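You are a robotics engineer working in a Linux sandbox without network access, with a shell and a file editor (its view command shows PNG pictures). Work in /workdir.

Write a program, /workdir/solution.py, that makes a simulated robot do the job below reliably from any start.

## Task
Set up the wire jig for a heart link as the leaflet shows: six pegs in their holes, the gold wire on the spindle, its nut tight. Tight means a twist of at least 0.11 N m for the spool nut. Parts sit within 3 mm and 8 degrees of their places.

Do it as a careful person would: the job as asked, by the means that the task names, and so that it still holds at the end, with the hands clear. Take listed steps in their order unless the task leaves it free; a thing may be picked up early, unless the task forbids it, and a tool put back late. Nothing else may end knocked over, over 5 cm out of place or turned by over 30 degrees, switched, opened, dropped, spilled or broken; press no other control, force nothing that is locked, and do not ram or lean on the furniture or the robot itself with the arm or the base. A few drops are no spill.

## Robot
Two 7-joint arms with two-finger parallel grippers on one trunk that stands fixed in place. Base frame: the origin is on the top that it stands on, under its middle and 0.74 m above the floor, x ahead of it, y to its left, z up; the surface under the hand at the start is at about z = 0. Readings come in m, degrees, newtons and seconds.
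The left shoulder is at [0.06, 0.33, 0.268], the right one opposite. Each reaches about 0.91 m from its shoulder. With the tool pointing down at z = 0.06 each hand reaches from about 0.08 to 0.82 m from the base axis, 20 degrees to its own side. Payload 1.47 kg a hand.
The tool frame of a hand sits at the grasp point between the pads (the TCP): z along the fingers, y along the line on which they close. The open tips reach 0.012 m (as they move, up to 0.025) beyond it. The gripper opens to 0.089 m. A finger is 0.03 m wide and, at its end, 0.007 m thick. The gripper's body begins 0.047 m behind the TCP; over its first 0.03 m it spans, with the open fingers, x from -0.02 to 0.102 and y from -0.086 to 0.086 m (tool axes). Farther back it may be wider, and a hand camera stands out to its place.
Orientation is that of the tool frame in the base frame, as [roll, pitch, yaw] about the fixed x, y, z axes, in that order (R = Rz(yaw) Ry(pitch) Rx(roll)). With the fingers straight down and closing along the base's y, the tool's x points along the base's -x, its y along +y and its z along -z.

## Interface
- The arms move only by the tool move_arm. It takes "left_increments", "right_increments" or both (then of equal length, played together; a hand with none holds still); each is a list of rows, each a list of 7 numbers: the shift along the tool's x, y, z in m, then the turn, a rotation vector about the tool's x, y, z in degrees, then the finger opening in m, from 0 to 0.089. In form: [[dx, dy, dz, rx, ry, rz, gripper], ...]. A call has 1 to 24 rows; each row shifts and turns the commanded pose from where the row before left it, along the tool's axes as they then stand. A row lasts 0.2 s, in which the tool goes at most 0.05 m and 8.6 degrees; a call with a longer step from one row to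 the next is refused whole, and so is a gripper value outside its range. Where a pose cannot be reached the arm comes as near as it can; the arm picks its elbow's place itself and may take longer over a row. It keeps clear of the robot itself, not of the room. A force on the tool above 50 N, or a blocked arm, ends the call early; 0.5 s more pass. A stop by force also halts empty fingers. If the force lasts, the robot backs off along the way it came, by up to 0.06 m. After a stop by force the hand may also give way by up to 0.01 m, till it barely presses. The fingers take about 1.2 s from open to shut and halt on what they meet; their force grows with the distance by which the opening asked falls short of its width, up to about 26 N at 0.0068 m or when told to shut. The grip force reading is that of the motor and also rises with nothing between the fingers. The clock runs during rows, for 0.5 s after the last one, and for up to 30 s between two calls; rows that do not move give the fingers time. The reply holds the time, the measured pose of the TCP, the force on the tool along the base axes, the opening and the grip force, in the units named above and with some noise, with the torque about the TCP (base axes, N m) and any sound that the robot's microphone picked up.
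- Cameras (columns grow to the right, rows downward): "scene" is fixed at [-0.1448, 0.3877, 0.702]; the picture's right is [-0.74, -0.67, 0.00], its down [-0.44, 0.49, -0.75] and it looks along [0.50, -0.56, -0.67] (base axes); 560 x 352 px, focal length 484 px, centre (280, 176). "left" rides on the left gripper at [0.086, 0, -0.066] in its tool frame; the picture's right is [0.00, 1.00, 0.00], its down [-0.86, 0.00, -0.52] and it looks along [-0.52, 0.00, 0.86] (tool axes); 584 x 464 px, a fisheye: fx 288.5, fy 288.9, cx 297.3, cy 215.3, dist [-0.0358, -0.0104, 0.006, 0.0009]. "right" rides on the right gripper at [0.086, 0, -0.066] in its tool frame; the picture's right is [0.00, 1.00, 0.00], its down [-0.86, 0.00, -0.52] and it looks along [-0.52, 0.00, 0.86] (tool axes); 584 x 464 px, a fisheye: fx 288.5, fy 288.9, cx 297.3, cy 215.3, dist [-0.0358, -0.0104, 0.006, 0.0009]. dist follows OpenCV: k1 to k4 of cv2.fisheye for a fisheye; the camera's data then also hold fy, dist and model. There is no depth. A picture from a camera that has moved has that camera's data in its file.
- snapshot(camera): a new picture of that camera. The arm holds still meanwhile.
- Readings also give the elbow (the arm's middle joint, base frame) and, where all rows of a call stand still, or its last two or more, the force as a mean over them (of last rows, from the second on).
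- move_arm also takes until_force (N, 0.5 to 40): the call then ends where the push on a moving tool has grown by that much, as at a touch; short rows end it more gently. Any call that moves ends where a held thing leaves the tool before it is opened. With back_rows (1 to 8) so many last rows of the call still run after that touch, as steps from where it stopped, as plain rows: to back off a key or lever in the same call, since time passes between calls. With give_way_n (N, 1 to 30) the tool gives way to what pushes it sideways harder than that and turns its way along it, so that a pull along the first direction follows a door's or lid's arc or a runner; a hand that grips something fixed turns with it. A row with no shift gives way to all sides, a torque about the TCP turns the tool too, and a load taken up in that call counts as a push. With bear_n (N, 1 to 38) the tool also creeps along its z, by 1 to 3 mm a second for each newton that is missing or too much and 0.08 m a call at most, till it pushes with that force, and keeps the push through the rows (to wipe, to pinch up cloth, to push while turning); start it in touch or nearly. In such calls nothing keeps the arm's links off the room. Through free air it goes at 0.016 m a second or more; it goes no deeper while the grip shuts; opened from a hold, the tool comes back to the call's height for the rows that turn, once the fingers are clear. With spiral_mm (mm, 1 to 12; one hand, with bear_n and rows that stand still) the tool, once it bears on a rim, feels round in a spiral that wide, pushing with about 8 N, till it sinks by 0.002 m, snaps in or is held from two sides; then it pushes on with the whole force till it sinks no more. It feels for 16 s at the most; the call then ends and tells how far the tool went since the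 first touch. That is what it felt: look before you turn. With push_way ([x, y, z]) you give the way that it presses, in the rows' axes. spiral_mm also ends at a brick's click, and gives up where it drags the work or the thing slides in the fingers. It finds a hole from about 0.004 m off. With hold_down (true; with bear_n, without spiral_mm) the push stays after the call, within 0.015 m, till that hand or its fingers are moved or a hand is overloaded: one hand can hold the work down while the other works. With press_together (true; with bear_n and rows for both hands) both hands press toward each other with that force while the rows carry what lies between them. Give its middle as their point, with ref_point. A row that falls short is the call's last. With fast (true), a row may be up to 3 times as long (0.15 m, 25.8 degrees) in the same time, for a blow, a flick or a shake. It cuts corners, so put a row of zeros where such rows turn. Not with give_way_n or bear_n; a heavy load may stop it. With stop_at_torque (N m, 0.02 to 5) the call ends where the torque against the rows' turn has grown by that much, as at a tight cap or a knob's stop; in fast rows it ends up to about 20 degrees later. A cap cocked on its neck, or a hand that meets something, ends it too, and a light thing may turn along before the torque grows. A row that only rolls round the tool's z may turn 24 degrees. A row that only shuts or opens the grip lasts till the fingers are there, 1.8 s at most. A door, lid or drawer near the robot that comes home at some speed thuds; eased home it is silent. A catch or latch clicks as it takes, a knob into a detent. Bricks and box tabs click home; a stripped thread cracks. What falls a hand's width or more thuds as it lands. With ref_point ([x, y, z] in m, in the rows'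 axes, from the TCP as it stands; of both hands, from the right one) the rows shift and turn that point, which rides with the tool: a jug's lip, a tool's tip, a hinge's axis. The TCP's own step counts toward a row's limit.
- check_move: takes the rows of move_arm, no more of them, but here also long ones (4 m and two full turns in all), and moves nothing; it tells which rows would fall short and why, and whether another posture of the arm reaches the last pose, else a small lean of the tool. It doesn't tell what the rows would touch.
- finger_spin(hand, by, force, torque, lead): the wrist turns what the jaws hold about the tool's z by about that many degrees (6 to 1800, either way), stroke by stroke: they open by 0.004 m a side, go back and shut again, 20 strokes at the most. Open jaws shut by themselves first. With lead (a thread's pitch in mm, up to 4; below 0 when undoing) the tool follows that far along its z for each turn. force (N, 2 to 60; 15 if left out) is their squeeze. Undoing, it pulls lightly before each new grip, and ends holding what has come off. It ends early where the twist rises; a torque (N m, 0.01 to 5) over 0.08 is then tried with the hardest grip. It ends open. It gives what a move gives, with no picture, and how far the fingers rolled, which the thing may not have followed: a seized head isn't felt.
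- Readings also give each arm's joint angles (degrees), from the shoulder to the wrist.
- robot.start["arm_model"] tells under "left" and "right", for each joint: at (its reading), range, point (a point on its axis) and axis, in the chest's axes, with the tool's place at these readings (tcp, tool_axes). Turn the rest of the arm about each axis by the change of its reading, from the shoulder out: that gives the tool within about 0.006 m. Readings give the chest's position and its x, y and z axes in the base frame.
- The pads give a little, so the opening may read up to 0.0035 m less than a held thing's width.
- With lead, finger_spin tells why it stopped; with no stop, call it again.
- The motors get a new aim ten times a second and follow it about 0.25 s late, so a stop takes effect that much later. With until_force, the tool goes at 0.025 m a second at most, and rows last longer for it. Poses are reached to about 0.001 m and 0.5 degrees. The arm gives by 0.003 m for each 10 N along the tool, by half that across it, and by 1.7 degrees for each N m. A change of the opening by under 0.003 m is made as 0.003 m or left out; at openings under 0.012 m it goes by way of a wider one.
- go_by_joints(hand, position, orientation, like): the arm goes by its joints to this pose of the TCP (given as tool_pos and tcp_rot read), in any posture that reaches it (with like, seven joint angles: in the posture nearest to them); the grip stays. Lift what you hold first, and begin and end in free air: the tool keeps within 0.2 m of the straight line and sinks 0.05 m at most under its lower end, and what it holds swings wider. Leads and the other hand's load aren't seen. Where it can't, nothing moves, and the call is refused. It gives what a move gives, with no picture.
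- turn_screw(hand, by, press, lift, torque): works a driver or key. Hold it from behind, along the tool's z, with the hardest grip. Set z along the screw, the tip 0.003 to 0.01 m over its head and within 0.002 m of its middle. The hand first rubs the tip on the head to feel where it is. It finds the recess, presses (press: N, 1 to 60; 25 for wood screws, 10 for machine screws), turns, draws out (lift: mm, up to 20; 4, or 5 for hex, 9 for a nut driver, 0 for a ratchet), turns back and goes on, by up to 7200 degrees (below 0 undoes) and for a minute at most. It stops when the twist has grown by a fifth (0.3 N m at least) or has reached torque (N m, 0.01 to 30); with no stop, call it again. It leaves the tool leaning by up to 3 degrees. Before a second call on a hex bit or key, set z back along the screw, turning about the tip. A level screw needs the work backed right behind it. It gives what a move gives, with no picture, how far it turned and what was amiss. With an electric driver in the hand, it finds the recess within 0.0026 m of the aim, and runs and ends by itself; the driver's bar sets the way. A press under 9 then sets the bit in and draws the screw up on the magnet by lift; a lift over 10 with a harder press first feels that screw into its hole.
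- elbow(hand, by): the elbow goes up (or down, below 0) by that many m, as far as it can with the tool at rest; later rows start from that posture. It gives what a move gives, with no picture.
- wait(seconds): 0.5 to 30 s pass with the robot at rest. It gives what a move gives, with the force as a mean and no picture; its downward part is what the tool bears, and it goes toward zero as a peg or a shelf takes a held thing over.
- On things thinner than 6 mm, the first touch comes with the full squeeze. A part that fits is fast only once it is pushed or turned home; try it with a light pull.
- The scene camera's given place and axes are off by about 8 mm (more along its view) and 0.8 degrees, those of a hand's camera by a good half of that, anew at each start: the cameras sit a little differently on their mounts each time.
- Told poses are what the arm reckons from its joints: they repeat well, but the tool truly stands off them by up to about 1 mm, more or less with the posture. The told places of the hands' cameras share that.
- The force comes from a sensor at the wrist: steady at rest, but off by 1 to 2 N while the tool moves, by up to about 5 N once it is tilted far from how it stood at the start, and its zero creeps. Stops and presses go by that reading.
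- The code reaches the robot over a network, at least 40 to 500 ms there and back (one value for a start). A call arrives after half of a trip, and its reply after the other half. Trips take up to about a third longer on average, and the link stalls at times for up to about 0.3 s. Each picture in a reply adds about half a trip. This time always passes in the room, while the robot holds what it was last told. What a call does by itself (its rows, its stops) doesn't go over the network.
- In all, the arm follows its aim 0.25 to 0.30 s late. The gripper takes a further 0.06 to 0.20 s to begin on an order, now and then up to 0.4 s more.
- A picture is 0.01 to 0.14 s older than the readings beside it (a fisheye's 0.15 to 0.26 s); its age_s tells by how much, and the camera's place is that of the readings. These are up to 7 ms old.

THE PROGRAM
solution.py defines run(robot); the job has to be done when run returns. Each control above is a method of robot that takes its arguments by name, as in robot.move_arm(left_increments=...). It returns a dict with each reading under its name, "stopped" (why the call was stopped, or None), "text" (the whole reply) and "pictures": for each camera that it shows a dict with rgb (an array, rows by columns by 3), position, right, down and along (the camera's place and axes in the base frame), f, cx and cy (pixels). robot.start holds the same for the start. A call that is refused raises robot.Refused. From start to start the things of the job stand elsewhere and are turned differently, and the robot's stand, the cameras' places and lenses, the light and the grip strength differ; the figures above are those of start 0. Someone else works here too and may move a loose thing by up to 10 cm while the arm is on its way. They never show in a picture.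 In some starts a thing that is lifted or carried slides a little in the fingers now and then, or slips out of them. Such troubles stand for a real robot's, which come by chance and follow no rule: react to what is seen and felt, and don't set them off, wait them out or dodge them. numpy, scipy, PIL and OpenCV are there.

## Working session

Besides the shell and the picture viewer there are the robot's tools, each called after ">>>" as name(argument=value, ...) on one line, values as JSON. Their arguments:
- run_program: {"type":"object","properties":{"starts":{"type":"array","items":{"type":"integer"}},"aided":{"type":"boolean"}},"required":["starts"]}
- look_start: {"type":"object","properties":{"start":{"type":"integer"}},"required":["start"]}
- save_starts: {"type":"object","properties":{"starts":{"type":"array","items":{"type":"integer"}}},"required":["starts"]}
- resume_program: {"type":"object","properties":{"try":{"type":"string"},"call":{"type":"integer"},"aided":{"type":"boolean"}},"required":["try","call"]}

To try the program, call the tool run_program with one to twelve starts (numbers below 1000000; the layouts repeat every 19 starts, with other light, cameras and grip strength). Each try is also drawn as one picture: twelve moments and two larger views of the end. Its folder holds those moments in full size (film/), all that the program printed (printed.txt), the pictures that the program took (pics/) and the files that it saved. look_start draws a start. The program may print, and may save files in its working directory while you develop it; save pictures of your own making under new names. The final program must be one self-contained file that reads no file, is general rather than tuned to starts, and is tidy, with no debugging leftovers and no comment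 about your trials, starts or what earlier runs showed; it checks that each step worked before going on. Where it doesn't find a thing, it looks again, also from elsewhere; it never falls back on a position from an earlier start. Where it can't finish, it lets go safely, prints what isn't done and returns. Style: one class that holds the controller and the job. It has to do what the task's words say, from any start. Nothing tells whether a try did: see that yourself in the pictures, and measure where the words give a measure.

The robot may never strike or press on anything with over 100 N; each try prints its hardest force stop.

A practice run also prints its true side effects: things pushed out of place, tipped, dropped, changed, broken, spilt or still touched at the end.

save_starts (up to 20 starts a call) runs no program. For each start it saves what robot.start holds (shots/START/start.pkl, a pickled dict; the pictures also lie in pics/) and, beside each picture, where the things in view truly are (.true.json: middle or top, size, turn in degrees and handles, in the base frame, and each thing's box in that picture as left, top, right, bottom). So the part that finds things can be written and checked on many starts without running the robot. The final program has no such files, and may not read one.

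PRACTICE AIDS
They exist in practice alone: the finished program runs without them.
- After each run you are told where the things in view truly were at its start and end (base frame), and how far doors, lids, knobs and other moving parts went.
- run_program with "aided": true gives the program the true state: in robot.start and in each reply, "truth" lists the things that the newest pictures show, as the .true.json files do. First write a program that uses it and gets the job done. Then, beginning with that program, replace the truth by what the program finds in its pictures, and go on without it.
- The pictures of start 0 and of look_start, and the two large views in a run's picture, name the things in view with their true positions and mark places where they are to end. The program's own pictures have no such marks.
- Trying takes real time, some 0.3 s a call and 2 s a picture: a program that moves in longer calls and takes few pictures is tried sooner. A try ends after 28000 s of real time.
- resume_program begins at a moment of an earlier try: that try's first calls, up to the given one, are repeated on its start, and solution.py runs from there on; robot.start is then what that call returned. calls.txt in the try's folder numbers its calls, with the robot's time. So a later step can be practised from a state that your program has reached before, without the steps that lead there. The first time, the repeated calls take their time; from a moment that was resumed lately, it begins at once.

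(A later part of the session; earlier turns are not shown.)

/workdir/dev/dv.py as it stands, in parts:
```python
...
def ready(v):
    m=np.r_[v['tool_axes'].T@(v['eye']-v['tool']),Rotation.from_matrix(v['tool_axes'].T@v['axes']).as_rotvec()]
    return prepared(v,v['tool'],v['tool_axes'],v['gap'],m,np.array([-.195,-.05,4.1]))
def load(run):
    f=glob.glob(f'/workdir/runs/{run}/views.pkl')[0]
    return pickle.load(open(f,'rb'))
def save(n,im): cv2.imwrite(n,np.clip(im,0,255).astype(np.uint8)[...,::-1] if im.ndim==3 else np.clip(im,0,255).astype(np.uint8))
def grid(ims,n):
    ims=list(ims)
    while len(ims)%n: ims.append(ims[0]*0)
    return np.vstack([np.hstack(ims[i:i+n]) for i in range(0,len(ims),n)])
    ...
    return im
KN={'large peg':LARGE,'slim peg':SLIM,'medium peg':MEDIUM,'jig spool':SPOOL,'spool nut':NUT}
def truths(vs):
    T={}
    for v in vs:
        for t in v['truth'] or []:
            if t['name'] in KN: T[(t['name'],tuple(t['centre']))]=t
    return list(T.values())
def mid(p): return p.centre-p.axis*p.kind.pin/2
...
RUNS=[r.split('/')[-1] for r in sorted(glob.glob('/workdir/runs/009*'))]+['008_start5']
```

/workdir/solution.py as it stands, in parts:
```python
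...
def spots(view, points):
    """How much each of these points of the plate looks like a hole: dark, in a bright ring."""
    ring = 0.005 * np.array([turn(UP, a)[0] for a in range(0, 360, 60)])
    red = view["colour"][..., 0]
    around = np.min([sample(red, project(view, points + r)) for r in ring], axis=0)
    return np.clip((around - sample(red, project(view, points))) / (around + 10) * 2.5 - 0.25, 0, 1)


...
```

```bash
cd /workdir; cat > src/p0.py <<'EOF'
"""Sets up the wire jig for a heart link: six pegs, the spool of gold wire and its nut.

Lengths are in metres and angles in degrees. Parts are stacks of cylinders, found by colour and fitted to the edges
in the hand cameras' pictures. The jig is found by its holes, which also serve to calibrate those cameras.
"""
import collections
import functools
import itertools

import cv2
import numpy as np
from scipy.optimize import least_squares
from scipy.spatial.transform import Rotation

# Measured along a part's axis from the middle of its body: the body spans +-half and the pin lies below it.
# Fingers take it by `depth` from the top, or up to `shank` from below when the other hand is to take over.
Kind = collections.namedtuple("Kind", "name colour radius half pin bevel depth shank cylinders rings")
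Part = collections.namedtuple("Part", "kind centre axis")
Step = collections.namedtuple("Step", "kind place entry")
Grasp = collections.namedtuple("Grasp", "purpose hand position axes width gap")

LARGE = Kind("large peg", "white", 0.011, 0.008, 0.01, 0.00015, 0.012, -0.0095,
             ((0.011, -0.008, 0.008), (0.002, -0.018, -0.008)), ())
SLIM = Kind("slim peg", "brass", 0.004, 0.014, 0.01, 0.00035, 0.013, -0.003,
            ((0.004, -0.014, 0.014), (0.002, -0.024, -0.014)), ())
MEDIUM = Kind("medium peg", "black", 0.006, 0.011, 0.01, 0.00035, 0.014, -0.004,
              ((0.006, -0.011, 0.011), (0.002, -0.021, -0.011)), ())
SPOOL = Kind("spool", "pink", 0.026, 0.0195, 0.0, 0.00025, 0.02, -0.005,
             ((0.026, 0.0175, 0.0195), (0.026, -0.0195, -0.0175), (0.0215, -0.0175, 0.0175)), (0.0045, 0.0145))
NUT = Kind("spool nut", "brass", 0.0137, 0.0075, 0.0, 0.0002, 0.01, -0.003,
           ((0.0136, -0.002, 0.0075), (0.009, -0.0075, -0.002)), (0.004,))
ROD = Kind("spindle", None, 0.004, 0.026, 0.0, 0.0, 0.0, 0.0, ((0.004, -0.026, 0.026),), ())

# Heights of the surfaces, and the jig in its own frame: the origin is the middle hole, the spindle lies toward -y.
MAT, RACK, PLATE, SPINDLE_TOP = 0.009, 0.021, 0.037, 0.089
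PITCH, SPINDLE = 0.014, -0.094
HOLES = PITCH * np.array([(i, j, 0) for i in range(-3, 4) for j in range(-3, 4)])
PLATE_CORNERS = np.array([(-0.06, -0.127, 0), (0.06, -0.127, 0), (0.06, 0.063, 0), (-0.06, 0.063, 0)])

# The leaflet's steps in its order: where each part's middle ends up, and the height at which it starts to go on.
STEPS = (Step(LARGE, (PITCH, -PITCH, 0.008), PLATE), Step(LARGE, (PITCH, PITCH, 0.008), PLATE),
         Step(SLIM, (-PITCH, -PITCH, 0.014), PLATE), Step(SLIM, (-PITCH, PITCH, 0.014), PLATE),
         Step(MEDIUM, (3 * PITCH, 0, 0.011), PLATE), Step(MEDIUM, (-3 * PITCH, 0, 0.011), PLATE),
         Step(SPOOL, (0, SPINDLE, 0.0197), SPINDLE_TOP), Step(NUT, (0, SPINDLE, 0.047), SPINDLE_TOP))
NUT_TORQUE, NUT_LEAD = 0.16, 1.25

UP = np.array([0.0, 0.0, 1.0])
SIDE = {"left": 1, "right": -1}
OTHER = {"left": "right", "right": "left"}
SHOULDER = {hand: np.array([0.06, 0.33 * side, 0.268]) for hand, side in SIDE.items()}
PARKED_JOINTS = [-32, -32, 0, 145, 13, 75, -127]
OPEN, TRAVEL_HEIGHT = 0.089, 0.15
HAND_OVER = np.array([0.37, 0.0, 0.24])
MOUNT = np.r_[0.086, 0, -0.066, Rotation.from_matrix([[0, -0.856, -0.517], [1, 0, 0], [0, -0.517, 0.856]]).as_rotvec()]
MAT_TINT = np.array([-0.2, -0.05, 4.1])
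MAP_CORNER, MAP_SHAPE = np.array([-0.05, -0.75]), (800, 1500)


# ---------------------------------------------------------------- geometry

def dot(a, b):
    return (a * b).sum(-1, keepdims=True)


def unit(v):
    return v / (np.linalg.norm(v, axis=-1, keepdims=True) + 1e-12)


def apart(a, b):
    return np.linalg.norm(a - b, axis=-1)


def angle_between(a, b):
    return np.degrees(np.arccos(np.clip(a @ b, -1, 1)))


def heading(v):
    return np.degrees(np.arctan2(v[1], v[0]))


def turn(axis, degrees):
    return Rotation.from_rotvec(np.multiply(axis, degrees), degrees=True).as_matrix()


def pointing_down(yaw, lean=0.0):
    """Tool axes with the camera toward the robot at yaw 0; a lean above 0 raises the camera's side."""
    return turn(UP, yaw) @ turn([0, 1, 0], lean) @ np.diag([-1.0, 1.0, -1.0])


def placed(pose, points):
    return pose[:3] + np.asarray(points) @ turn(UP, pose[3]).T


def lattice(xs, ys, z):
    return np.stack(np.meshgrid(xs, ys, [z], indexing="ij"), -1)[:, :, 0]


def carried(held, position, axes):
    """A part given in the tool's frame, in the base frame."""
    return Part(held.kind, position + axes @ held.centre, axes @ held.axis)


def in_tool(part, position, axes):
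    """A part in the tool's frame, as the closed pads centre it."""
    flat = np.array([1, 0, 1])
    return Part(part.kind, (part.centre - position) @ axes * flat, unit(part.axis @ axes * flat))


def tool_for(held, centre, axis, near_axes):
    """The tool pose nearest to near_axes that brings the held part to this centre and axis."""
    now = near_axes @ held.axis
    axes = turn(unit(np.cross(now, axis)), angle_between(now, axis)) @ near_axes
    return centre - axes @ held.centre, axes


def rims(part):
    """Points round both ends of each of the part's cylinders."""
    across = unit(np.cross(part.axis, (0.3, 0.5, 0.7)))
    circle = Rotation.from_rotvec(np.arange(24)[:, None] * np.pi / 12 * part.axis).apply(across)
    return np.array([np.vstack([part.centre + height * part.axis + radius * circle for height in (low, high)])
                     for radius, low, high in part.kind.cylinders])


def underside(part):
    return rims(part)[..., 2].min()


# ---------------------------------------------------------------- the arms and their grippers

def winding(hand, position, axes, near=180.0):
    """How far the tool is turned from having its camera face the arm's base; the wrist's stops lie at 0 and 360."""
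    _, _, z, w = Rotation.from_matrix(axes @ np.diag([-1.0, 1.0, -1.0])).as_quat()
    turned = 2 * np.degrees(np.arctan2(z, w)) - heading(position - SHOULDER[hand])
    return near + (turned - near + 180) % 360 - 180


def strain(hand, position, axes):
    """A cost that grows as the wrist nears its stops, the shoulder or the end of its reach."""
    flange = position - 0.247 * axes[:, 2] - SHOULDER[hand]
    along = flange @ axes[:, 2]
    wrist = np.hypot(along, apart(flange, along * axes[:, 2]) - 0.076)
    wound = abs(winding(hand, position, axes) - 180)
    if wound > 168 or not 0.138 < wrist < 0.64:
        return np.inf
    return 60 * max(0.19 - wrist, 0) + 40 * max(wrist - 0.52, 0) + 0.08 * max(wound - 140, 0)


def outward(hand, position, radius):
    radial = (position - SHOULDER[hand]) * (1, 1, 0)
    return position + unit(radial) * max(radius - np.linalg.norm(radial), 0)


def tip_reach(gap):
    return np.sqrt(0.055 ** 2 - (gap / 2 - 0.009) ** 2) - 0.030


def gripper_boxes(gap):
    """Boxes in the tool's frame: fingertips, fingers and knuckles in pairs, then the body, the wrist and the camera."""
    half, tip, boxes = gap / 2, tip_reach(gap), []
    for x, y, behind, ahead in ((0.015, 0.008, 0.04, 0.0), (0.011, 0.016, 0.06, 0.016), (0.012, 0.042, 0.075, 0.04)):
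        boxes.append([(-x, half, tip - behind), (x, half + y, tip - ahead)])
        boxes.append([(-x, -half - y, tip - behind), (x, -half, tip - ahead)])
    return np.array(boxes + [[(-0.025, -0.062, -0.085), (0.04, 0.062, -0.047)],
                             [(-0.052, -0.062, -0.30), (0.045, 0.062, -0.075)],
                             [(0.04, -0.018, -0.11), (0.105, 0.018, -0.05)]])


@functools.lru_cache(maxsize=64)
def gripper_skin(gap):
    skin = []
    for k, (low, high) in enumerate(gripper_boxes(gap)):
        counts = np.ceil((high - low) / (0.003 if k < 2 else 0.007)).astype(int) + 1
        points = np.stack(np.meshgrid(*map(np.linspace, low, high, counts)), -1).reshape(-1, 3)
        skin.append(points[(np.isclose(points, low) | np.isclose(points, high)).any(1)])
    return np.vstack(skin)


def grips(part):
    """Ways to take a part: to seat it, to pass it to the other hand, or only to move it to a better place."""
    kind, centre, axis = part
    yaws = range(0, 360, 15) if abs(axis[2]) > 0.94 else (heading(axis), heading(axis) + 180)
    shank_width = 2 * max(radius for radius, low, _ in kind.cylinders if low < kind.shank)
    for yaw, lean in itertools.product(yaws, (0, -10, 10, -20, 20, -30, 30, 45, 60)):
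        axes = pointing_down(yaw, lean)
        sideways, _, along = axis @ axes
        cost, ahead = abs(lean) / 10, axes[:, 2]
        if along < (-0.9999 if kind is NUT else -0.93):
            for less in (0, 0.003):
                tip = centre + axis * (kind.half - kind.depth + less + 0.0075 * abs(sideways))
                yield cost + 700 * less, "seat", tip, axes, 2 * kind.radius
        shank = centre + axis * (kind.shank - 0.015 * abs(sideways))
        if along > 0.98:
            yield cost + 10, "pass", shank, axes, shank_width
        for depth in (0.008, 0.005, 0.003):
            if sideways < -0.98:
                yield cost + 13 - 300 * depth, "pass", shank + depth * ahead, axes, shank_width
            for shift in (0, -0.007, 0.007):
                tip = centre + axis * (0.003 if kind is NUT else 0) + depth * ahead + shift * axes[:, 0]
                yield cost + 25 - 300 * depth + 200 * abs(shift), "move", tip, axes, 2 * kind.radius
        if abs(axis[2]) > 0.94:
            for depth in (0.006, 0.004):
                yield cost + 28 - 300 * depth, "move", centre + UP * (kind.half - depth), axes, 2 * kind.radius


# ---------------------------------------------------------------- pictures

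def project(view, points):
    ray = (points - view["eye"]) @ view["axes"]
    radius = np.hypot(ray[..., 0], ray[..., 1]) + 1e-12
    angle = np.arctan2(radius, ray[..., 2])
    scale = angle * np.polyval(np.r_[view["dist"][::-1], 1.0], angle ** 2) / radius
    return ray[..., :2] * scale[..., None] * (view["f"], view["fy"]) + (view["cx"], view["cy"])


def sample(image, pixels, blend=cv2.INTER_LINEAR):
    flat = np.asarray(pixels, np.float32).reshape(-1, 2)
    values = cv2.remap(image, np.resize(flat, (len(flat) // 256 + 1, 256, 2)), None, blend)
    return values.reshape((-1,) + image.shape[2:])[:len(flat)].reshape(np.shape(pixels)[:-1] + image.shape[2:])


def seen(view, layer, points):
    return sample(view[layer], project(view, points))


def band(value, low, high, soft):
    return np.clip(np.minimum(value - low, high - value) / soft + 0.5, 0, 1)


def mounted(view, mount):
    return dict(view, eye=view["tool"] + view["tool_axes"] @ mount[:3],
                axes=view["tool_axes"] @ Rotation.from_rotvec(mount[3:6]).as_matrix())


def open_field(view):
    """The part of the picture that neither the gripper nor the lens's rim covers."""
    mask = np.zeros(view["rgb"].shape[:2], np.uint8)
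    cv2.circle(mask, (int(view["cx"]), int(view["cy"])), 280, 1, -1)
    for box in gripper_boxes(view["gap"])[:7]:
        points = np.array(list(itertools.product(*np.linspace(*box, 3).T)))
        pixels = project(view, view["tool"] + points @ view["tool_axes"].T)
        cv2.fillConvexPoly(mask, cv2.convexHull(pixels.astype(np.int32)), 0)
    return mask.astype(np.float32)


def prepared(picture, tool, tool_axes, gap, mount, mat_tint):
    """A picture with its camera's pose and a layer for each material. Colours are judged against the green mat."""
    view = mounted(dict(picture, tool=tool, tool_axes=tool_axes, gap=gap), mount)
    view["colour"] = cv2.GaussianBlur(picture["rgb"].astype(np.float32), (0, 0), 0.6)
    view["red"], view["open"] = view["colour"][..., 0].copy(), open_field(view)
    red, green, blue = np.log(cv2.GaussianBlur(view["colour"], (0, 0), 0.6) + 6).transpose(2, 0, 1)
    tint = np.dstack([red - green, blue - (red + green) / 2, (red + green + blue) / 3])
    mat = tint[(tint[..., 0] < -0.11) & (abs(tint[..., 1] + 0.05) < 0.15) & (view["open"] > 0)]
    view["mat_tint"] = np.median(mat, axis=0) if len(mat) > 3000 else mat_tint
    red, blue, light = (tint - view["mat_tint"]).astype(np.float32).transpose(2, 0, 1)
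    view["green"] = band(red, -0.1, 0.1, 0.04) * band(blue, -0.2, 0.15, 0.05)
    view["wood"] = band(red, 0.28, 9, 0.04) * band(blue, -9, -0.12, 0.05)
    view["white"] = band(red + blue / 4, 0.15, 0.27, 0.04) * band(blue, -0.2, 0.15, 0.08) * band(light, 0, 9, 0.3)
    view["pink"] = band(red + blue / 4, 0.265, 0.4, 0.04) * band(blue, -0.16, 0.15, 0.06) * band(light, 0.1, 9, 0.3)
    view["black"] = band(red, 0.09, 0.32, 0.08) * band(blue, -0.2, 0.25, 0.1) * band(light, -9, 0, 0.3)
    view["brass"] = np.maximum(band(blue, -9, -0.6, 0.2), 0.7 * band(view["colour"][..., 1], 245, 999, 10))
    return view


def consensus(views, layer, points):
    """A layer at these points, averaged over the views with most weight on the nearest."""
    weights = [seen(view, "open", points) / apart(points, view["eye"]) ** 4 for view in views]
    return sum(w * seen(view, layer, points) for view, w in zip(views, weights)) / (sum(weights) + 5)


# ---------------------------------------------------------------- the jig

def spots(view, points):
    """How much each of these points of the plate looks like a hole: dark, in a bright ring."""
    around = np.min([seen(view, "red", points + 0.005 * turn(UP, a)[0]) for a in range(0, 360, 60)], axis=0)
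    return np.clip((around - seen(view, "red", points)) / (around + 10) * 2.5 - 0.25, 0, 1)


def hole_pixels(view, pose):
    """The middles of the holes near where this pose puts them, and which of them are clearly seen."""
    steps = np.arange(-18, 19) / 3000
    offsets = lattice(steps, steps, 0.0).reshape(-1, 3)
    radius = np.linalg.norm(offsets, axis=1)
    middles = placed(pose, HOLES)
    for window in (0.006, 0.006, 0.004, 0.004):
        patch = seen(view, "red", middles[:, None] + offsets)
        ring = patch[:, (radius > 0.0042) & (radius < 0.006)]
        level = np.median(ring, axis=1) + 1
        dark = np.clip((0.9 - patch / level[:, None]) / 0.4, 0, 1) * (radius < window)
        middles = middles + dark @ offsets / (dark.sum(1, keepdims=True) + 1e-6)
    width = 2 * np.sqrt(dark.sum(1) / np.pi) / 3000
    clean = (abs(width - 0.0053) < 0.0012) & (ring.std(1) < 0.15 * level) & (seen(view, "open", middles) > 0.9)
    return project(view, middles), clean


def fit_jig(view, pose):
    """The pose (x, y, z, yaw) moved onto the holes in the view, and the number of holes that agree."""
    for _ in range(2):
        pixels, clean = hole_pixels(view, pose)
        if clean.sum() < 6:
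            return pose, 0
        fit = least_squares(lambda x: (project(view, placed(x, HOLES)) - pixels)[clean].ravel(), pose,
                            loss="cauchy", f_scale=0.5, x_scale=[1e-3, 1e-3, 1e-3, 1])
        pose = fit.x
    return pose, int((np.hypot(*fit.fun.reshape(-1, 2).T) < 0.8).sum())


def jig_merit(view, pose):
    """The evidence for a pose from the plate's rim and from the holes."""
    ends = np.roll(PLATE_CORNERS, -1, 0)
    rim, across = np.linspace(PLATE_CORNERS, ends, 14)[1:-1], np.cross(unit(ends - PLATE_CORNERS), UP) * 0.004
    inner, outer, holes = placed(pose, rim - across), placed(pose, rim + across), placed(pose, HOLES)
    a, b = seen(view, "colour", inner), seen(view, "colour", outer)
    contrast = np.clip(4 * np.abs(a - b).max(-1) / (a.mean(-1) + 10), 0, 1)
    return (((contrast - 0.5) * seen(view, "open", inner) * seen(view, "open", outer)).sum()
            + ((spots(view, holes) - 0.3) * seen(view, "open", holes)).sum())


def spot_jig(view):
    """The jig's pose, searched for in the whole view, or None."""
    step, size = 0.002, 260
    points = lattice(*(view["eye"][:2, None] + step * (np.arange(size) - size / 2)), PLATE)
    holes = cv2.dilate((spots(view, points) * seen(view, "open", points)).astype(np.float32), np.ones((2, 2)))
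    holes, best = cv2.GaussianBlur(holes, (0, 0), 0.6), (0,)
    for yaw in range(0, 90, 2):
        votes = holes
        for way in turn(UP, yaw).T[:2, :2] * PITCH / step:
            votes = sum(cv2.warpAffine(votes, np.array([[1, 0, k * way[1]], [0, 1, k * way[0]]]), (size, size))
                        for k in range(-3, 4))
        best = max(best, (votes.max(), yaw, np.unravel_index(votes.argmax(), votes.shape)))
    if best[0] < 8:
        return None
    rough, _ = fit_jig(view, np.r_[points[best[2]] - (step / 2, step / 2, 0), best[1]])
    options = [np.r_[placed(rough, (i * PITCH, j * PITCH, 0)), rough[3] + quarter]
               for i in range(-2, 3) for j in range(-2, 3) for quarter in (0, 90, -180, -90)]
    pose, count = fit_jig(view, max(options, key=lambda option: jig_merit(view, option)))
    return pose if count >= 12 and jig_merit(view, pose) > 15 and abs(pose[2] - PLATE) < 0.015 else None


def calibrated(views, mount):
    """The camera's place on its hand from views of the jig's holes, or None where these don't agree."""
    sightings = [(view, spot_jig(view)) for view in views]
    sightings = [(view, pose, *hole_pixels(view, pose)) for view, pose in sightings if pose is not None]
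    if len(sightings) < 4:
        return None

    def errors(x):
        holes = placed((x[6], x[7], PLATE, x[8]), HOLES)
        return np.concatenate([(project(mounted(view, x), holes) - pixels)[clean].ravel()
                               for view, _, pixels, clean in sightings])

    fit = least_squares(errors, np.r_[mount, sightings[0][1][[0, 1, 3]]], loss="soft_l1", f_scale=0.3,
                        x_scale=[1e-3] * 3 + [1e-2] * 3 + [1e-3, 1e-3, 1])
    return fit.x[:6] if np.percentile(abs(fit.fun), 95) < 1.8 else None


# ---------------------------------------------------------------- the map of heights, in cells of a millimetre

def cells(points):
    return ((points[..., :2] - MAP_CORNER) * 1000)[..., ::-1]


def height_at(ground, points):
    return sample(ground, cells(points), cv2.INTER_NEAREST)


def build_up(ground, points, height):
    mask = np.zeros(MAP_SHAPE, np.uint8)
    cv2.fillConvexPoly(mask, cv2.convexHull(np.round(cells(points)).astype(np.int32)), 1)
    np.maximum(ground, np.float32(height), out=ground, where=mask > 0)


def patches(mask, points):
    """The rectangles round the connected patches of a mask over these points, the largest first."""
    contours, _ = cv2.findContours(mask.astype(np.uint8), cv2.RETR_EXTERNAL, cv2.CHAIN_APPROX_SIMPLE)
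    return [cv2.boxPoints(cv2.minAreaRect(points[c[:, 0, 1], c[:, 0, 0], :2].astype(np.float32)))
            for c in sorted(contours, key=cv2.contourArea, reverse=True)]


def furniture(views, jig):
    """The map of what stays: the board, the racks on it, the leaflet that leans back behind it and the robot's feet."""
    ground = np.zeros(MAP_SHAPE, np.float32)
    xs, ys = (corner + np.arange(size) / 1000 for corner, size in zip(MAP_CORNER, MAP_SHAPE))
    points = lattice(xs[::2], ys[::2], MAT)
    green = (consensus(views, "green", points) > 0.5).astype(np.uint8)
    board = patches(cv2.morphologyEx(green, cv2.MORPH_OPEN, np.ones((7, 7))), points)
    if not board:
        raise RuntimeError("the work board isn't seen")
    build_up(ground, board[0], MAT)
    on_board = cv2.erode(ground[::2, ::2], np.ones((9, 9))) > 0
    off_jig = (abs((points - jig[:3]) @ turn(UP, jig[3]) - PLATE_CORNERS.mean(0))[..., :2] > (0.075, 0.11)).any(-1)
    wood = consensus(views, "wood", points + UP * (RACK - MAT)) * on_board * off_jig > 0.5
    for box in patches(cv2.morphologyEx(wood.astype(np.uint8), cv2.MORPH_OPEN, np.ones((6, 6))), points):
        if apart(box[0], box[2]) > 0.08:
            build_up(ground, box, RACK)
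    foot = board[0][:, 0].max() + 0.012
    covered = consensus(views, "wood", lattice([foot + 0.035], ys, 0.0)) < 0.5
    covered = cv2.dilate(covered.astype(np.uint8), np.ones((1, 61)))
    np.maximum(ground, np.clip((xs[:, None] - foot) / np.tan(np.radians(25)), 0, 0.275) * covered, out=ground)
    circle = np.array([turn(UP, a)[0] for a in range(0, 360, 15)])
    for middle in SHOULDER.values():
        build_up(ground, middle + 0.065 * circle, 0.015)
        build_up(ground, middle + 0.05 * circle, 0.4)
    build_up(ground, 0.06 * circle, 0.4)
    return ground, foot


def widened(ground, millimetres):
    size = 2 * millimetres + 1
    return cv2.dilate(ground, cv2.getStructuringElement(cv2.MORPH_ELLIPSE, (size, size)))


def clearance(ground, position, axes, *gaps):
    """The least height of the gripper above the ground."""
    points = position + np.vstack([gripper_skin(gap) for gap in gaps]) @ axes.T
    return (points[:, 2] - height_at(ground, points)).min()


def crowding(grounds, position, axes, *gaps):
    """A cost for little room round the gripper; grounds are the same map, widened more and more."""
    for ground, cost in zip(grounds, (np.inf, 5, 2, 0.7)):
        if clearance(ground, position, axes, *gaps) < 0.0008:
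            return cost
    return 0.0
EOF
cat > src/p1.py <<'EOF'


# ---------------------------------------------------------------- the parts

def flanks(eye, centre, axis, radius):
    """Directions across the axis, toward the eye and sideways, and the angle at which the sight grazes the wall."""
    sight = eye - centre
    radial = sight - dot(sight, axis) * axis + 1e-9
    toward = unit(radial)
    return toward, np.cross(axis, toward), np.arccos(np.minimum(radius / dot(radial, toward), 1))


def hidden(eye, points, part):
    """Which of the points the part hides from the eye."""
    result, inset = np.zeros(len(points), bool), part.kind.bevel + 1e-4
    start, sight = points - part.centre, eye - points
    height, climb = start @ part.axis, sight @ part.axis + 1e-9
    start, sight = start - height[:, None] * part.axis, sight - climb[:, None] * part.axis
    nearest = -(start * sight).sum(1) / ((sight * sight).sum(1) + 1e-12)
    for radius, low, high in part.kind.cylinders:
        crossings = np.array([low + inset - height, high - inset - height]) / climb
        enter, leave = np.clip(np.sort(crossings, axis=0), 0, 1)
        miss = np.linalg.norm(start + np.clip(nearest, enter, leave)[:, None] * sight, axis=1)
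        result |= (leave > enter) & (miss < radius - inset)
    return result


def outline(view, part, others):
    """Points on the edges of the part that the view shows, with the directions of these edges."""
    points, ways = [], []
    kind, centre, axis = part
    facing = np.sign((view["eye"] - centre) @ axis) * kind.half
    for radius, low, high in kind.cylinders + tuple((ring, facing, facing) for ring in kind.rings):
        toward, across, graze = flanks(view["eye"], centre, axis, radius)
        angles = np.linspace(0, 2 * np.pi, int(min(radius * 3000 + 4, 48)), endpoint=False)[:, None]
        bevel = kind.bevel * (high > low)
        for height in sorted({low + bevel, high - bevel}):
            points.append(centre + height * axis
                          + (radius - bevel) * (np.cos(angles) * toward + np.sin(angles) * across))
            ways.append(np.cos(angles) * across - np.sin(angles) * toward)
        heights = np.arange(low + 0.001, high - 0.0005, 0.002)[:, None]
        for angle in (graze, -graze):
            points.append(centre + heights * axis + radius * (np.cos(angle) * toward + np.sin(angle) * across))
            ways.append(np.tile(axis, (len(heights), 1)))
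    points, ways = np.vstack(points), np.vstack(ways)
    shown = seen(view, "open", points) > 0.9
    for thing in (part, *others):
        if apart(thing.centre, centre) < 0.09:
            shown &= ~hidden(view["eye"], points, thing)
    return points[shown], ways[shown]


def edges(view, points, ways, reach):
    """Across each outline point: the normal in the picture, the distance to the edge found, and its clearness."""
    pixels = project(view, points)
    tangent = unit(project(view, points + 1e-4 * ways) - pixels)
    normal = tangent[:, ::-1] * (-1, 1)
    steps = np.arange(-reach - 1.5, reach + 1.6, 0.5)
    profile = sum(sample(view["colour"], (pixels + k * tangent)[:, None] + steps[:, None] * normal[:, None])
                  for k in (-1, 0, 1)) / 3
    slope = apart(profile[:, 4:], profile[:, :-4])
    steps, rows = steps[2:-2], np.arange(len(points))
    best = np.argmax((slope * np.exp(-(steps / reach) ** 2))[:, 1:-1], axis=1) + 1
    before, peak, after = (slope[rows, best + k] for k in (-1, 0, 1))
    offset = steps[best] + 0.5 * np.clip((before - after) / (2 * np.minimum(before - 2 * peak + after, -1e-6)), -2, 2)
    return normal, offset, np.clip((peak - 2) / (3 + 0.1 * profile.mean((1, 2))), 0, 1)


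def fitted(views, part, others, spread, frame=np.eye(3), reaches=(6, 5, 4, 3, 2, 2)):
    """The part moved onto the edges in the views; spread is its freedom along (mm) and about the axes of frame."""
    total, prior = np.zeros(6), np.diag(np.r_[np.divide(spread[:3], 1000), np.radians(spread[3:])] ** -2.0)
    for reach in reaches:
        stiffness, pull = prior.copy(), -prior @ total
        for view in views:
            points, ways = outline(view, part, others)
            if len(points) < 8:
                continue
            normal, offset, clear = edges(view, points, ways, reach)
            moves = [np.broadcast_to(axis, points.shape) for axis in frame.T]
            moves += [np.cross(axis, points - part.centre) for axis in frame.T]
            slopes = dot(project(view, points + 1e-4 * np.array(moves)) - project(view, points), normal)[..., 0] * 1e4
            weighted = slopes * clear / (1 + (offset / (0.35 * reach)) ** 2)
            stiffness += weighted @ slopes.T
            pull += weighted @ offset
        step = np.linalg.solve(stiffness, pull)
        total += step
        part = Part(part.kind, part.centre + frame @ step[:3], Rotation.from_rotvec(frame @ step[3:]).apply(part.axis))
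    return part


def hits(views, part, others):
    """For each point of the part's outline, how well it lies on an edge: 0 to 1."""
    found = [np.zeros(1)]
    for view in views:
        points, ways = outline(view, part, others)
        if len(points) >= 8:
            _, offset, clear = edges(view, points, ways, 2)
            found.append(clear * np.exp(-(offset / 1.3) ** 2))
    return np.concatenate(found)


def evidence(views, part, others):
    return (hits(views, part, others) - 0.4).sum()


def silhouettes(view, kind, centres, axes, grown):
    """Sixteen pixels round the main cylinder of each of many parts, that cylinder grown or shrunk by a margin."""
    centres, axes = centres[:, None], axes[:, None]
    radius, low, high = np.add(kind.cylinders[0], (grown, -grown, grown))
    toward, across, graze = flanks(view["eye"], centres, axes, radius)
    arc, side = np.linspace(-0.8, 0.8, 5)[:, None], np.array([[-0.5], [0.0], [0.5]])
    angles = np.concatenate([graze * arc, np.pi + (np.pi - graze) * arc, graze + 0 * side, -graze + 0 * side], axis=1)
    heights = (high + low) / 2 + (high - low) / 2 * np.r_[[[-1]] * 5, [[1]] * 5, side, side]
    heights = heights * np.where(dot(view["eye"] - centres, axes) > 0, 1, -1)
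    return project(view, centres + heights * axes + radius * (np.cos(angles) * toward + np.sin(angles) * across))


def likeness(views, kind, centres, axes, margin):
    """How well parts at these poses stand out in the colour of their kind: 0 to 1."""
    total, weight = 0, 0.02
    for view in views:
        inner, outer = (silhouettes(view, kind, centres, axes, sign * margin) for sign in (-1, 1))
        shown = sample(view["open"], inner) * sample(view["open"], outer)
        shown = shown * (0.25 / apart(centres, view["eye"])[:, None]) ** 4 / 16
        a, b = sample(view["colour"], inner), sample(view["colour"], outer)
        contrast = np.clip(apart(a, b) / (4 + 0.15 * (a + b).mean(-1)), 0, 1)
        a, b = sample(view[kind.colour], inner), sample(view[kind.colour], outer)
        total = total + (shown * (0.4 * contrast + 0.2 * a + 0.4 * np.maximum(a - b, 0))).sum(1)
        weight = weight + shown.sum(1)
    return total / weight


def credit(views, part, others):
    """Outline and colour together: 0 to 2."""
    return hits(views, part, others).mean() + likeness(views, part.kind, part.centre[None], part.axis[None], 0.002)[0]


def resting_height(kind, axis, level):
    """The height of a part's middle over a surface; in a rack or the plate an upright peg has its pin in a hole."""
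    if axis[2] > 0.999 and level < RACK - 0.002:
        return level + kind.half + kind.pin
    return level + kind.half * abs(axis[2]) + kind.radius * np.hypot(axis[0], axis[1])


def seeds(views, kind, ground, points, count):
    """Places over these points where something of the kind's colour and size stands out most."""
    places, axes = [], []
    levels = height_at(ground, points)
    for axis in (UP, -UP, *turn(UP, 0)[:2], *turn(UP, 45)[:2]):
        for level in (MAT, RACK, PLATE):
            centres = points[abs(levels - level) < 0.0095] + UP * resting_height(kind, axis, level)
            top = centres + axis * (kind.half - 0.001) * (kind is SPOOL)
            centres = centres[np.maximum(*(consensus(views, kind.colour, top + (0, y * kind.radius, 0))
                                           for y in (0, 0.7))) > 0.35]
            places.append(centres)
            axes.append(np.tile(axis, (len(centres), 1)))
    places, found = np.vstack(places), []
    merit = likeness(views, kind, places, np.vstack(axes), min(0.6 * kind.radius, 0.004))
    while len(found) < count and merit.max(initial=0) > 0.4:
        found.append(places[merit.argmax()])
        merit[apart(places[:, :2], found[-1][:2]) < kind.radius + kind.half + 0.002] = 0
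    return found


def settled(views, part, others):
    """The part fitted once more, made exactly upright or level where it nearly is."""
    tilt = angle_between(part.axis * np.sign(part.axis[2]), UP)
    if tilt < 7:
        part, freedom = part._replace(axis=UP * np.sign(part.axis[2])), 0.001
    elif tilt > 82:
        part, freedom = part._replace(axis=unit(part.axis * (1, 1, 0))), 0.001
    else:
        freedom = 10
    return fitted(views, part, others, (10, 10, 0.6, freedom, freedom, 10), reaches=(4, 3, 2, 2))


def posed(views, kind, seed, ground, others):
    """The pose near the seed that explains the views best: upright, on its head, lying or leaning."""
    leaning = [turn(UP, yaw) @ turn([0, 1, 0], tilt) @ UP for tilt, step in ((20, 60), (45, 30), (68, 24))
               for yaw in range(0, 360, step)]
    attitudes = [UP, -UP] + [turn(UP, yaw)[0] for yaw in range(0, 180, 15)] + leaning
    span = np.linspace(-1, 1, 5) * (kind.radius + 0.006)
    levels = np.unique(height_at(ground, seed + lattice(span, span, 0.0)).round(3))[:3]
    axes = np.array(attitudes * len(levels))
    heights = np.array([resting_height(kind, axis, level) for level in levels for axis in attitudes])
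    sight = seed - views[0]["eye"]
    centres = seed + (heights[:, None] - seed[2]) / sight[2] * sight
    steps = lattice((-1, 0, 1), (-1, 0, 1), 0.0).reshape(-1, 3)
    for size in max(kind.radius, 0.008) * np.array([0.45, 0.35, 0.22, 0.12]):
        trials = centres[:, None] + size * steps
        merit = likeness(views, kind, trials.reshape(-1, 3), np.repeat(axes, len(steps), axis=0),
                         min(size, 0.6 * kind.radius)).reshape(len(axes), -1)
        centres = trials[np.arange(len(axes)), merit.argmax(1)]
    options = [settled(views, Part(kind, centres[k], axes[k]), others) for k in np.flatnonzero(abs(axes[:, 2]) == 1)]
    ranked = np.argsort(-merit.max(1))
    for k in [*ranked[axes[ranked, 2] == 0][:2], *ranked[:3]]:
        for axis in (axes[k], -axes[k]):
            free = fitted(views, Part(kind, centres[k], axis), others, (10, 10, 1, 12, 12, 12))
            options.append(settled(views, free, others))

    def plausibility(part):
        floating = min(abs(part.centre[2] - resting_height(kind, part.axis, level)) for level in levels)
        usual = 3 * (part.axis[2] > 0.999) + 2 * (abs(part.axis[2]) < 0.01 or abs(part.axis[2]) > 0.999)
        return evidence(views, part, others) + usual - 1500 * max(floating - 0.002, 0)

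    best = max(options, key=plausibility)
    return best._replace(axis=-best.axis) if kind is SPOOL and best.axis[2] < 0 else best


def overlap(a, b):
    return apart(a.centre, b.centre) < sum(min(part.kind.radius, part.kind.half) for part in (a, b)) + 0.001


def search(views, kind, ground, points, others, count):
    """Up to so many parts of this kind over these points, the most certain first."""
    found = []
    for seed in seeds(views, kind, ground, points, count + 3):
        showing = [view for view in views if seen(view, "open", seed[None])[0] > 0]
        nearest = sorted(showing, key=lambda view: apart(view["eye"], seed))[:3]
        if nearest:
            part = posed(nearest, kind, seed, ground, others)
            found.append((credit(nearest, part, others), part))
    parts = []
    for value, part in sorted(found, key=lambda entry: -entry[0]):
        if value > 1.2 and not any(overlap(part, other) for other in (*others, *parts)):
            parts.append(part)
    return parts[:count]
EOF
cat > dev/t_sur.py <<'EOF'
from dv import *
ims=[]
for r in RUNS:
    vs=load(r); T=truths(vs); V=[ready(v) for v in vs if v['tag']=='survey']
    b=[t for v in vs for t in v['truth'] if t['name']=='work board'][0]['centre']
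    t0=time.time()
    jig=[p for p in map(spot_jig,V[2:3]+V[5:]) if p is not None][0]
    g,foot=furniture(V,jig); build_up(g,placed(jig,PLATE_CORNERS),PLATE)
    ims.append(cv2.resize(np.clip(g*5000,0,255),None,fx=.35,fy=.35))
    pts=lattice(np.arange(.06,foot+.08,.003),np.arange(-.6,.6,.003),0.).reshape(-1,3); pts=pts[height_at(widened(g,8),pts)<.05]
    print(r,'foot %.3f'%(foot-b[0]),'%.1fs'%(time.time()-t0)); others=[]
    for n,cnt in (('jig spool',1),('spool nut',1),('large peg',2),('medium peg',2),('slim peg',2)):
        out=[];k=KN[n]
        P=search(V,k,g,pts,others,cnt+1)
        for p in P:
            W=sorted([v for v in V if seen(v,'open',p.centre[None])[0]>0],key=lambda v:apart(v['eye'],p.centre))[:3]
            t=min([t for t in T if t['name']==n],key=lambda t:np.linalg.norm(t['centre']-mid(p))); e=np.linalg.norm(t['centre']-mid(p))*1e3
            out.append(('OK(%.0f t%d/%d'%(e,round(tilt(p)),t['tilt']) if e<12 else 'x(%d,%d,%d'%tuple((mid(p)-[b[0],b[1],0])*1e3))+' %.2f)'%(credit(W,p,others)))
        others+=P[:cnt]
        print('  ',n[:7],' '.join(out),end='')
    print('\n%.1fs'%(time.time()-t0))
save('/workdir/a.png',grid(ims,3))
EOF
cd dev; python t_sur.py
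```

```text
009_start11 foot 0.160 2.2s
   jig spo OK(0 t0/0 1.79)   spool n OK(0 t0/0 1.41)   large p OK(1 t0/0 1.88) OK(1 t90/90 1.86) x(45,85,23 1.29)   medium  OK(0 t0/0 1.63) OK(0 t0/0 1.56)   slim pe OK(1 t0/0 1.72) OK(1 t0/0 1.70)
17.6s
009_start17 foot 0.158 1.4s
   jig spo OK(0 t0/0 1.85)   spool n OK(2 t90/51 1.34)   large p OK(0 t0/0 1.90) OK(1 t0/0 1.85) x(45,86,23 1.21)   medium  OK(1 t0/0 1.76) OK(1 t0/0 1.60)   slim pe OK(0 t0/0 1.78) OK(0 t0/0 1.78) x(-157,-226,18 1.45)
16.2s
009_start20 foot 0.160 1.4s
   jig spo OK(3 t0/0 1.75)   spool n OK(1 t0/0 1.57)   large p OK(2 t0/0 1.73) OK(3 t0/0 1.69)   medium  OK(1 t0/0 1.59) OK(1 t0/0 1.42)   slim pe OK(1 t0/0 1.73) OK(1 t0/0 1.68)
22.8s
009_start23 foot 0.160 2.0s
   jig spo OK(1 t0/0 1.82)   spool n OK(1 t0/0 1.47)   large p OK(0 t0/0 1.80) OK(1 t0/0 1.77) x(179,116,15 1.46)   medium  OK(1 t0/0 1.56) OK(1 t0/0 1.50)   slim pe OK(0 t0/0 1.59) OK(1 t0/0 1.55)
26.2s
009_start26 foot 0.158 1.6s
   jig spo OK(2 t0/0 1.48)   spool n OK(2 t0/0 1.39)   large p OK(1 t0/0 1.81) OK(0 t90/90 1.63) x(171,199,14 1.33)   medium  OK(1 t0/0 1.56) OK(2 t0/0 1.55)   slim pe OK(1 t0/0 1.69) OK(0 t0/0 1.69)
19.0s
009_start33 foot 0.160 1.9s
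   jig spo OK(1 t0/0 1.79)   spool n OK(3 t10/11 1.82)   large p OK(2 t0/0 1.88) OK(1 t0/0 1.64) x(45,86,23 1.27)   medium  OK(2 t0/0 1.63) OK(2 t0/0 1.48)   slim pe OK(1 t0/0 1.68) OK(10 t180/0 1.57) x(-156,-289,19 1.37)
17.7s
008_start5 foot 0.160 1.4s
   jig spo OK(2 t0/0 1.67)   spool n OK(2 t90/49 1.37)   large p OK(1 t0/0 1.70) OK(2 t0/0 1.67) x(-232,-236,29 1.37)   medium  OK(1 t0/0 1.37) OK(2 t0/0 1.35)   slim pe OK(1 t0/0 1.71) OK(1 t0/0 1.57)
20.4s
```

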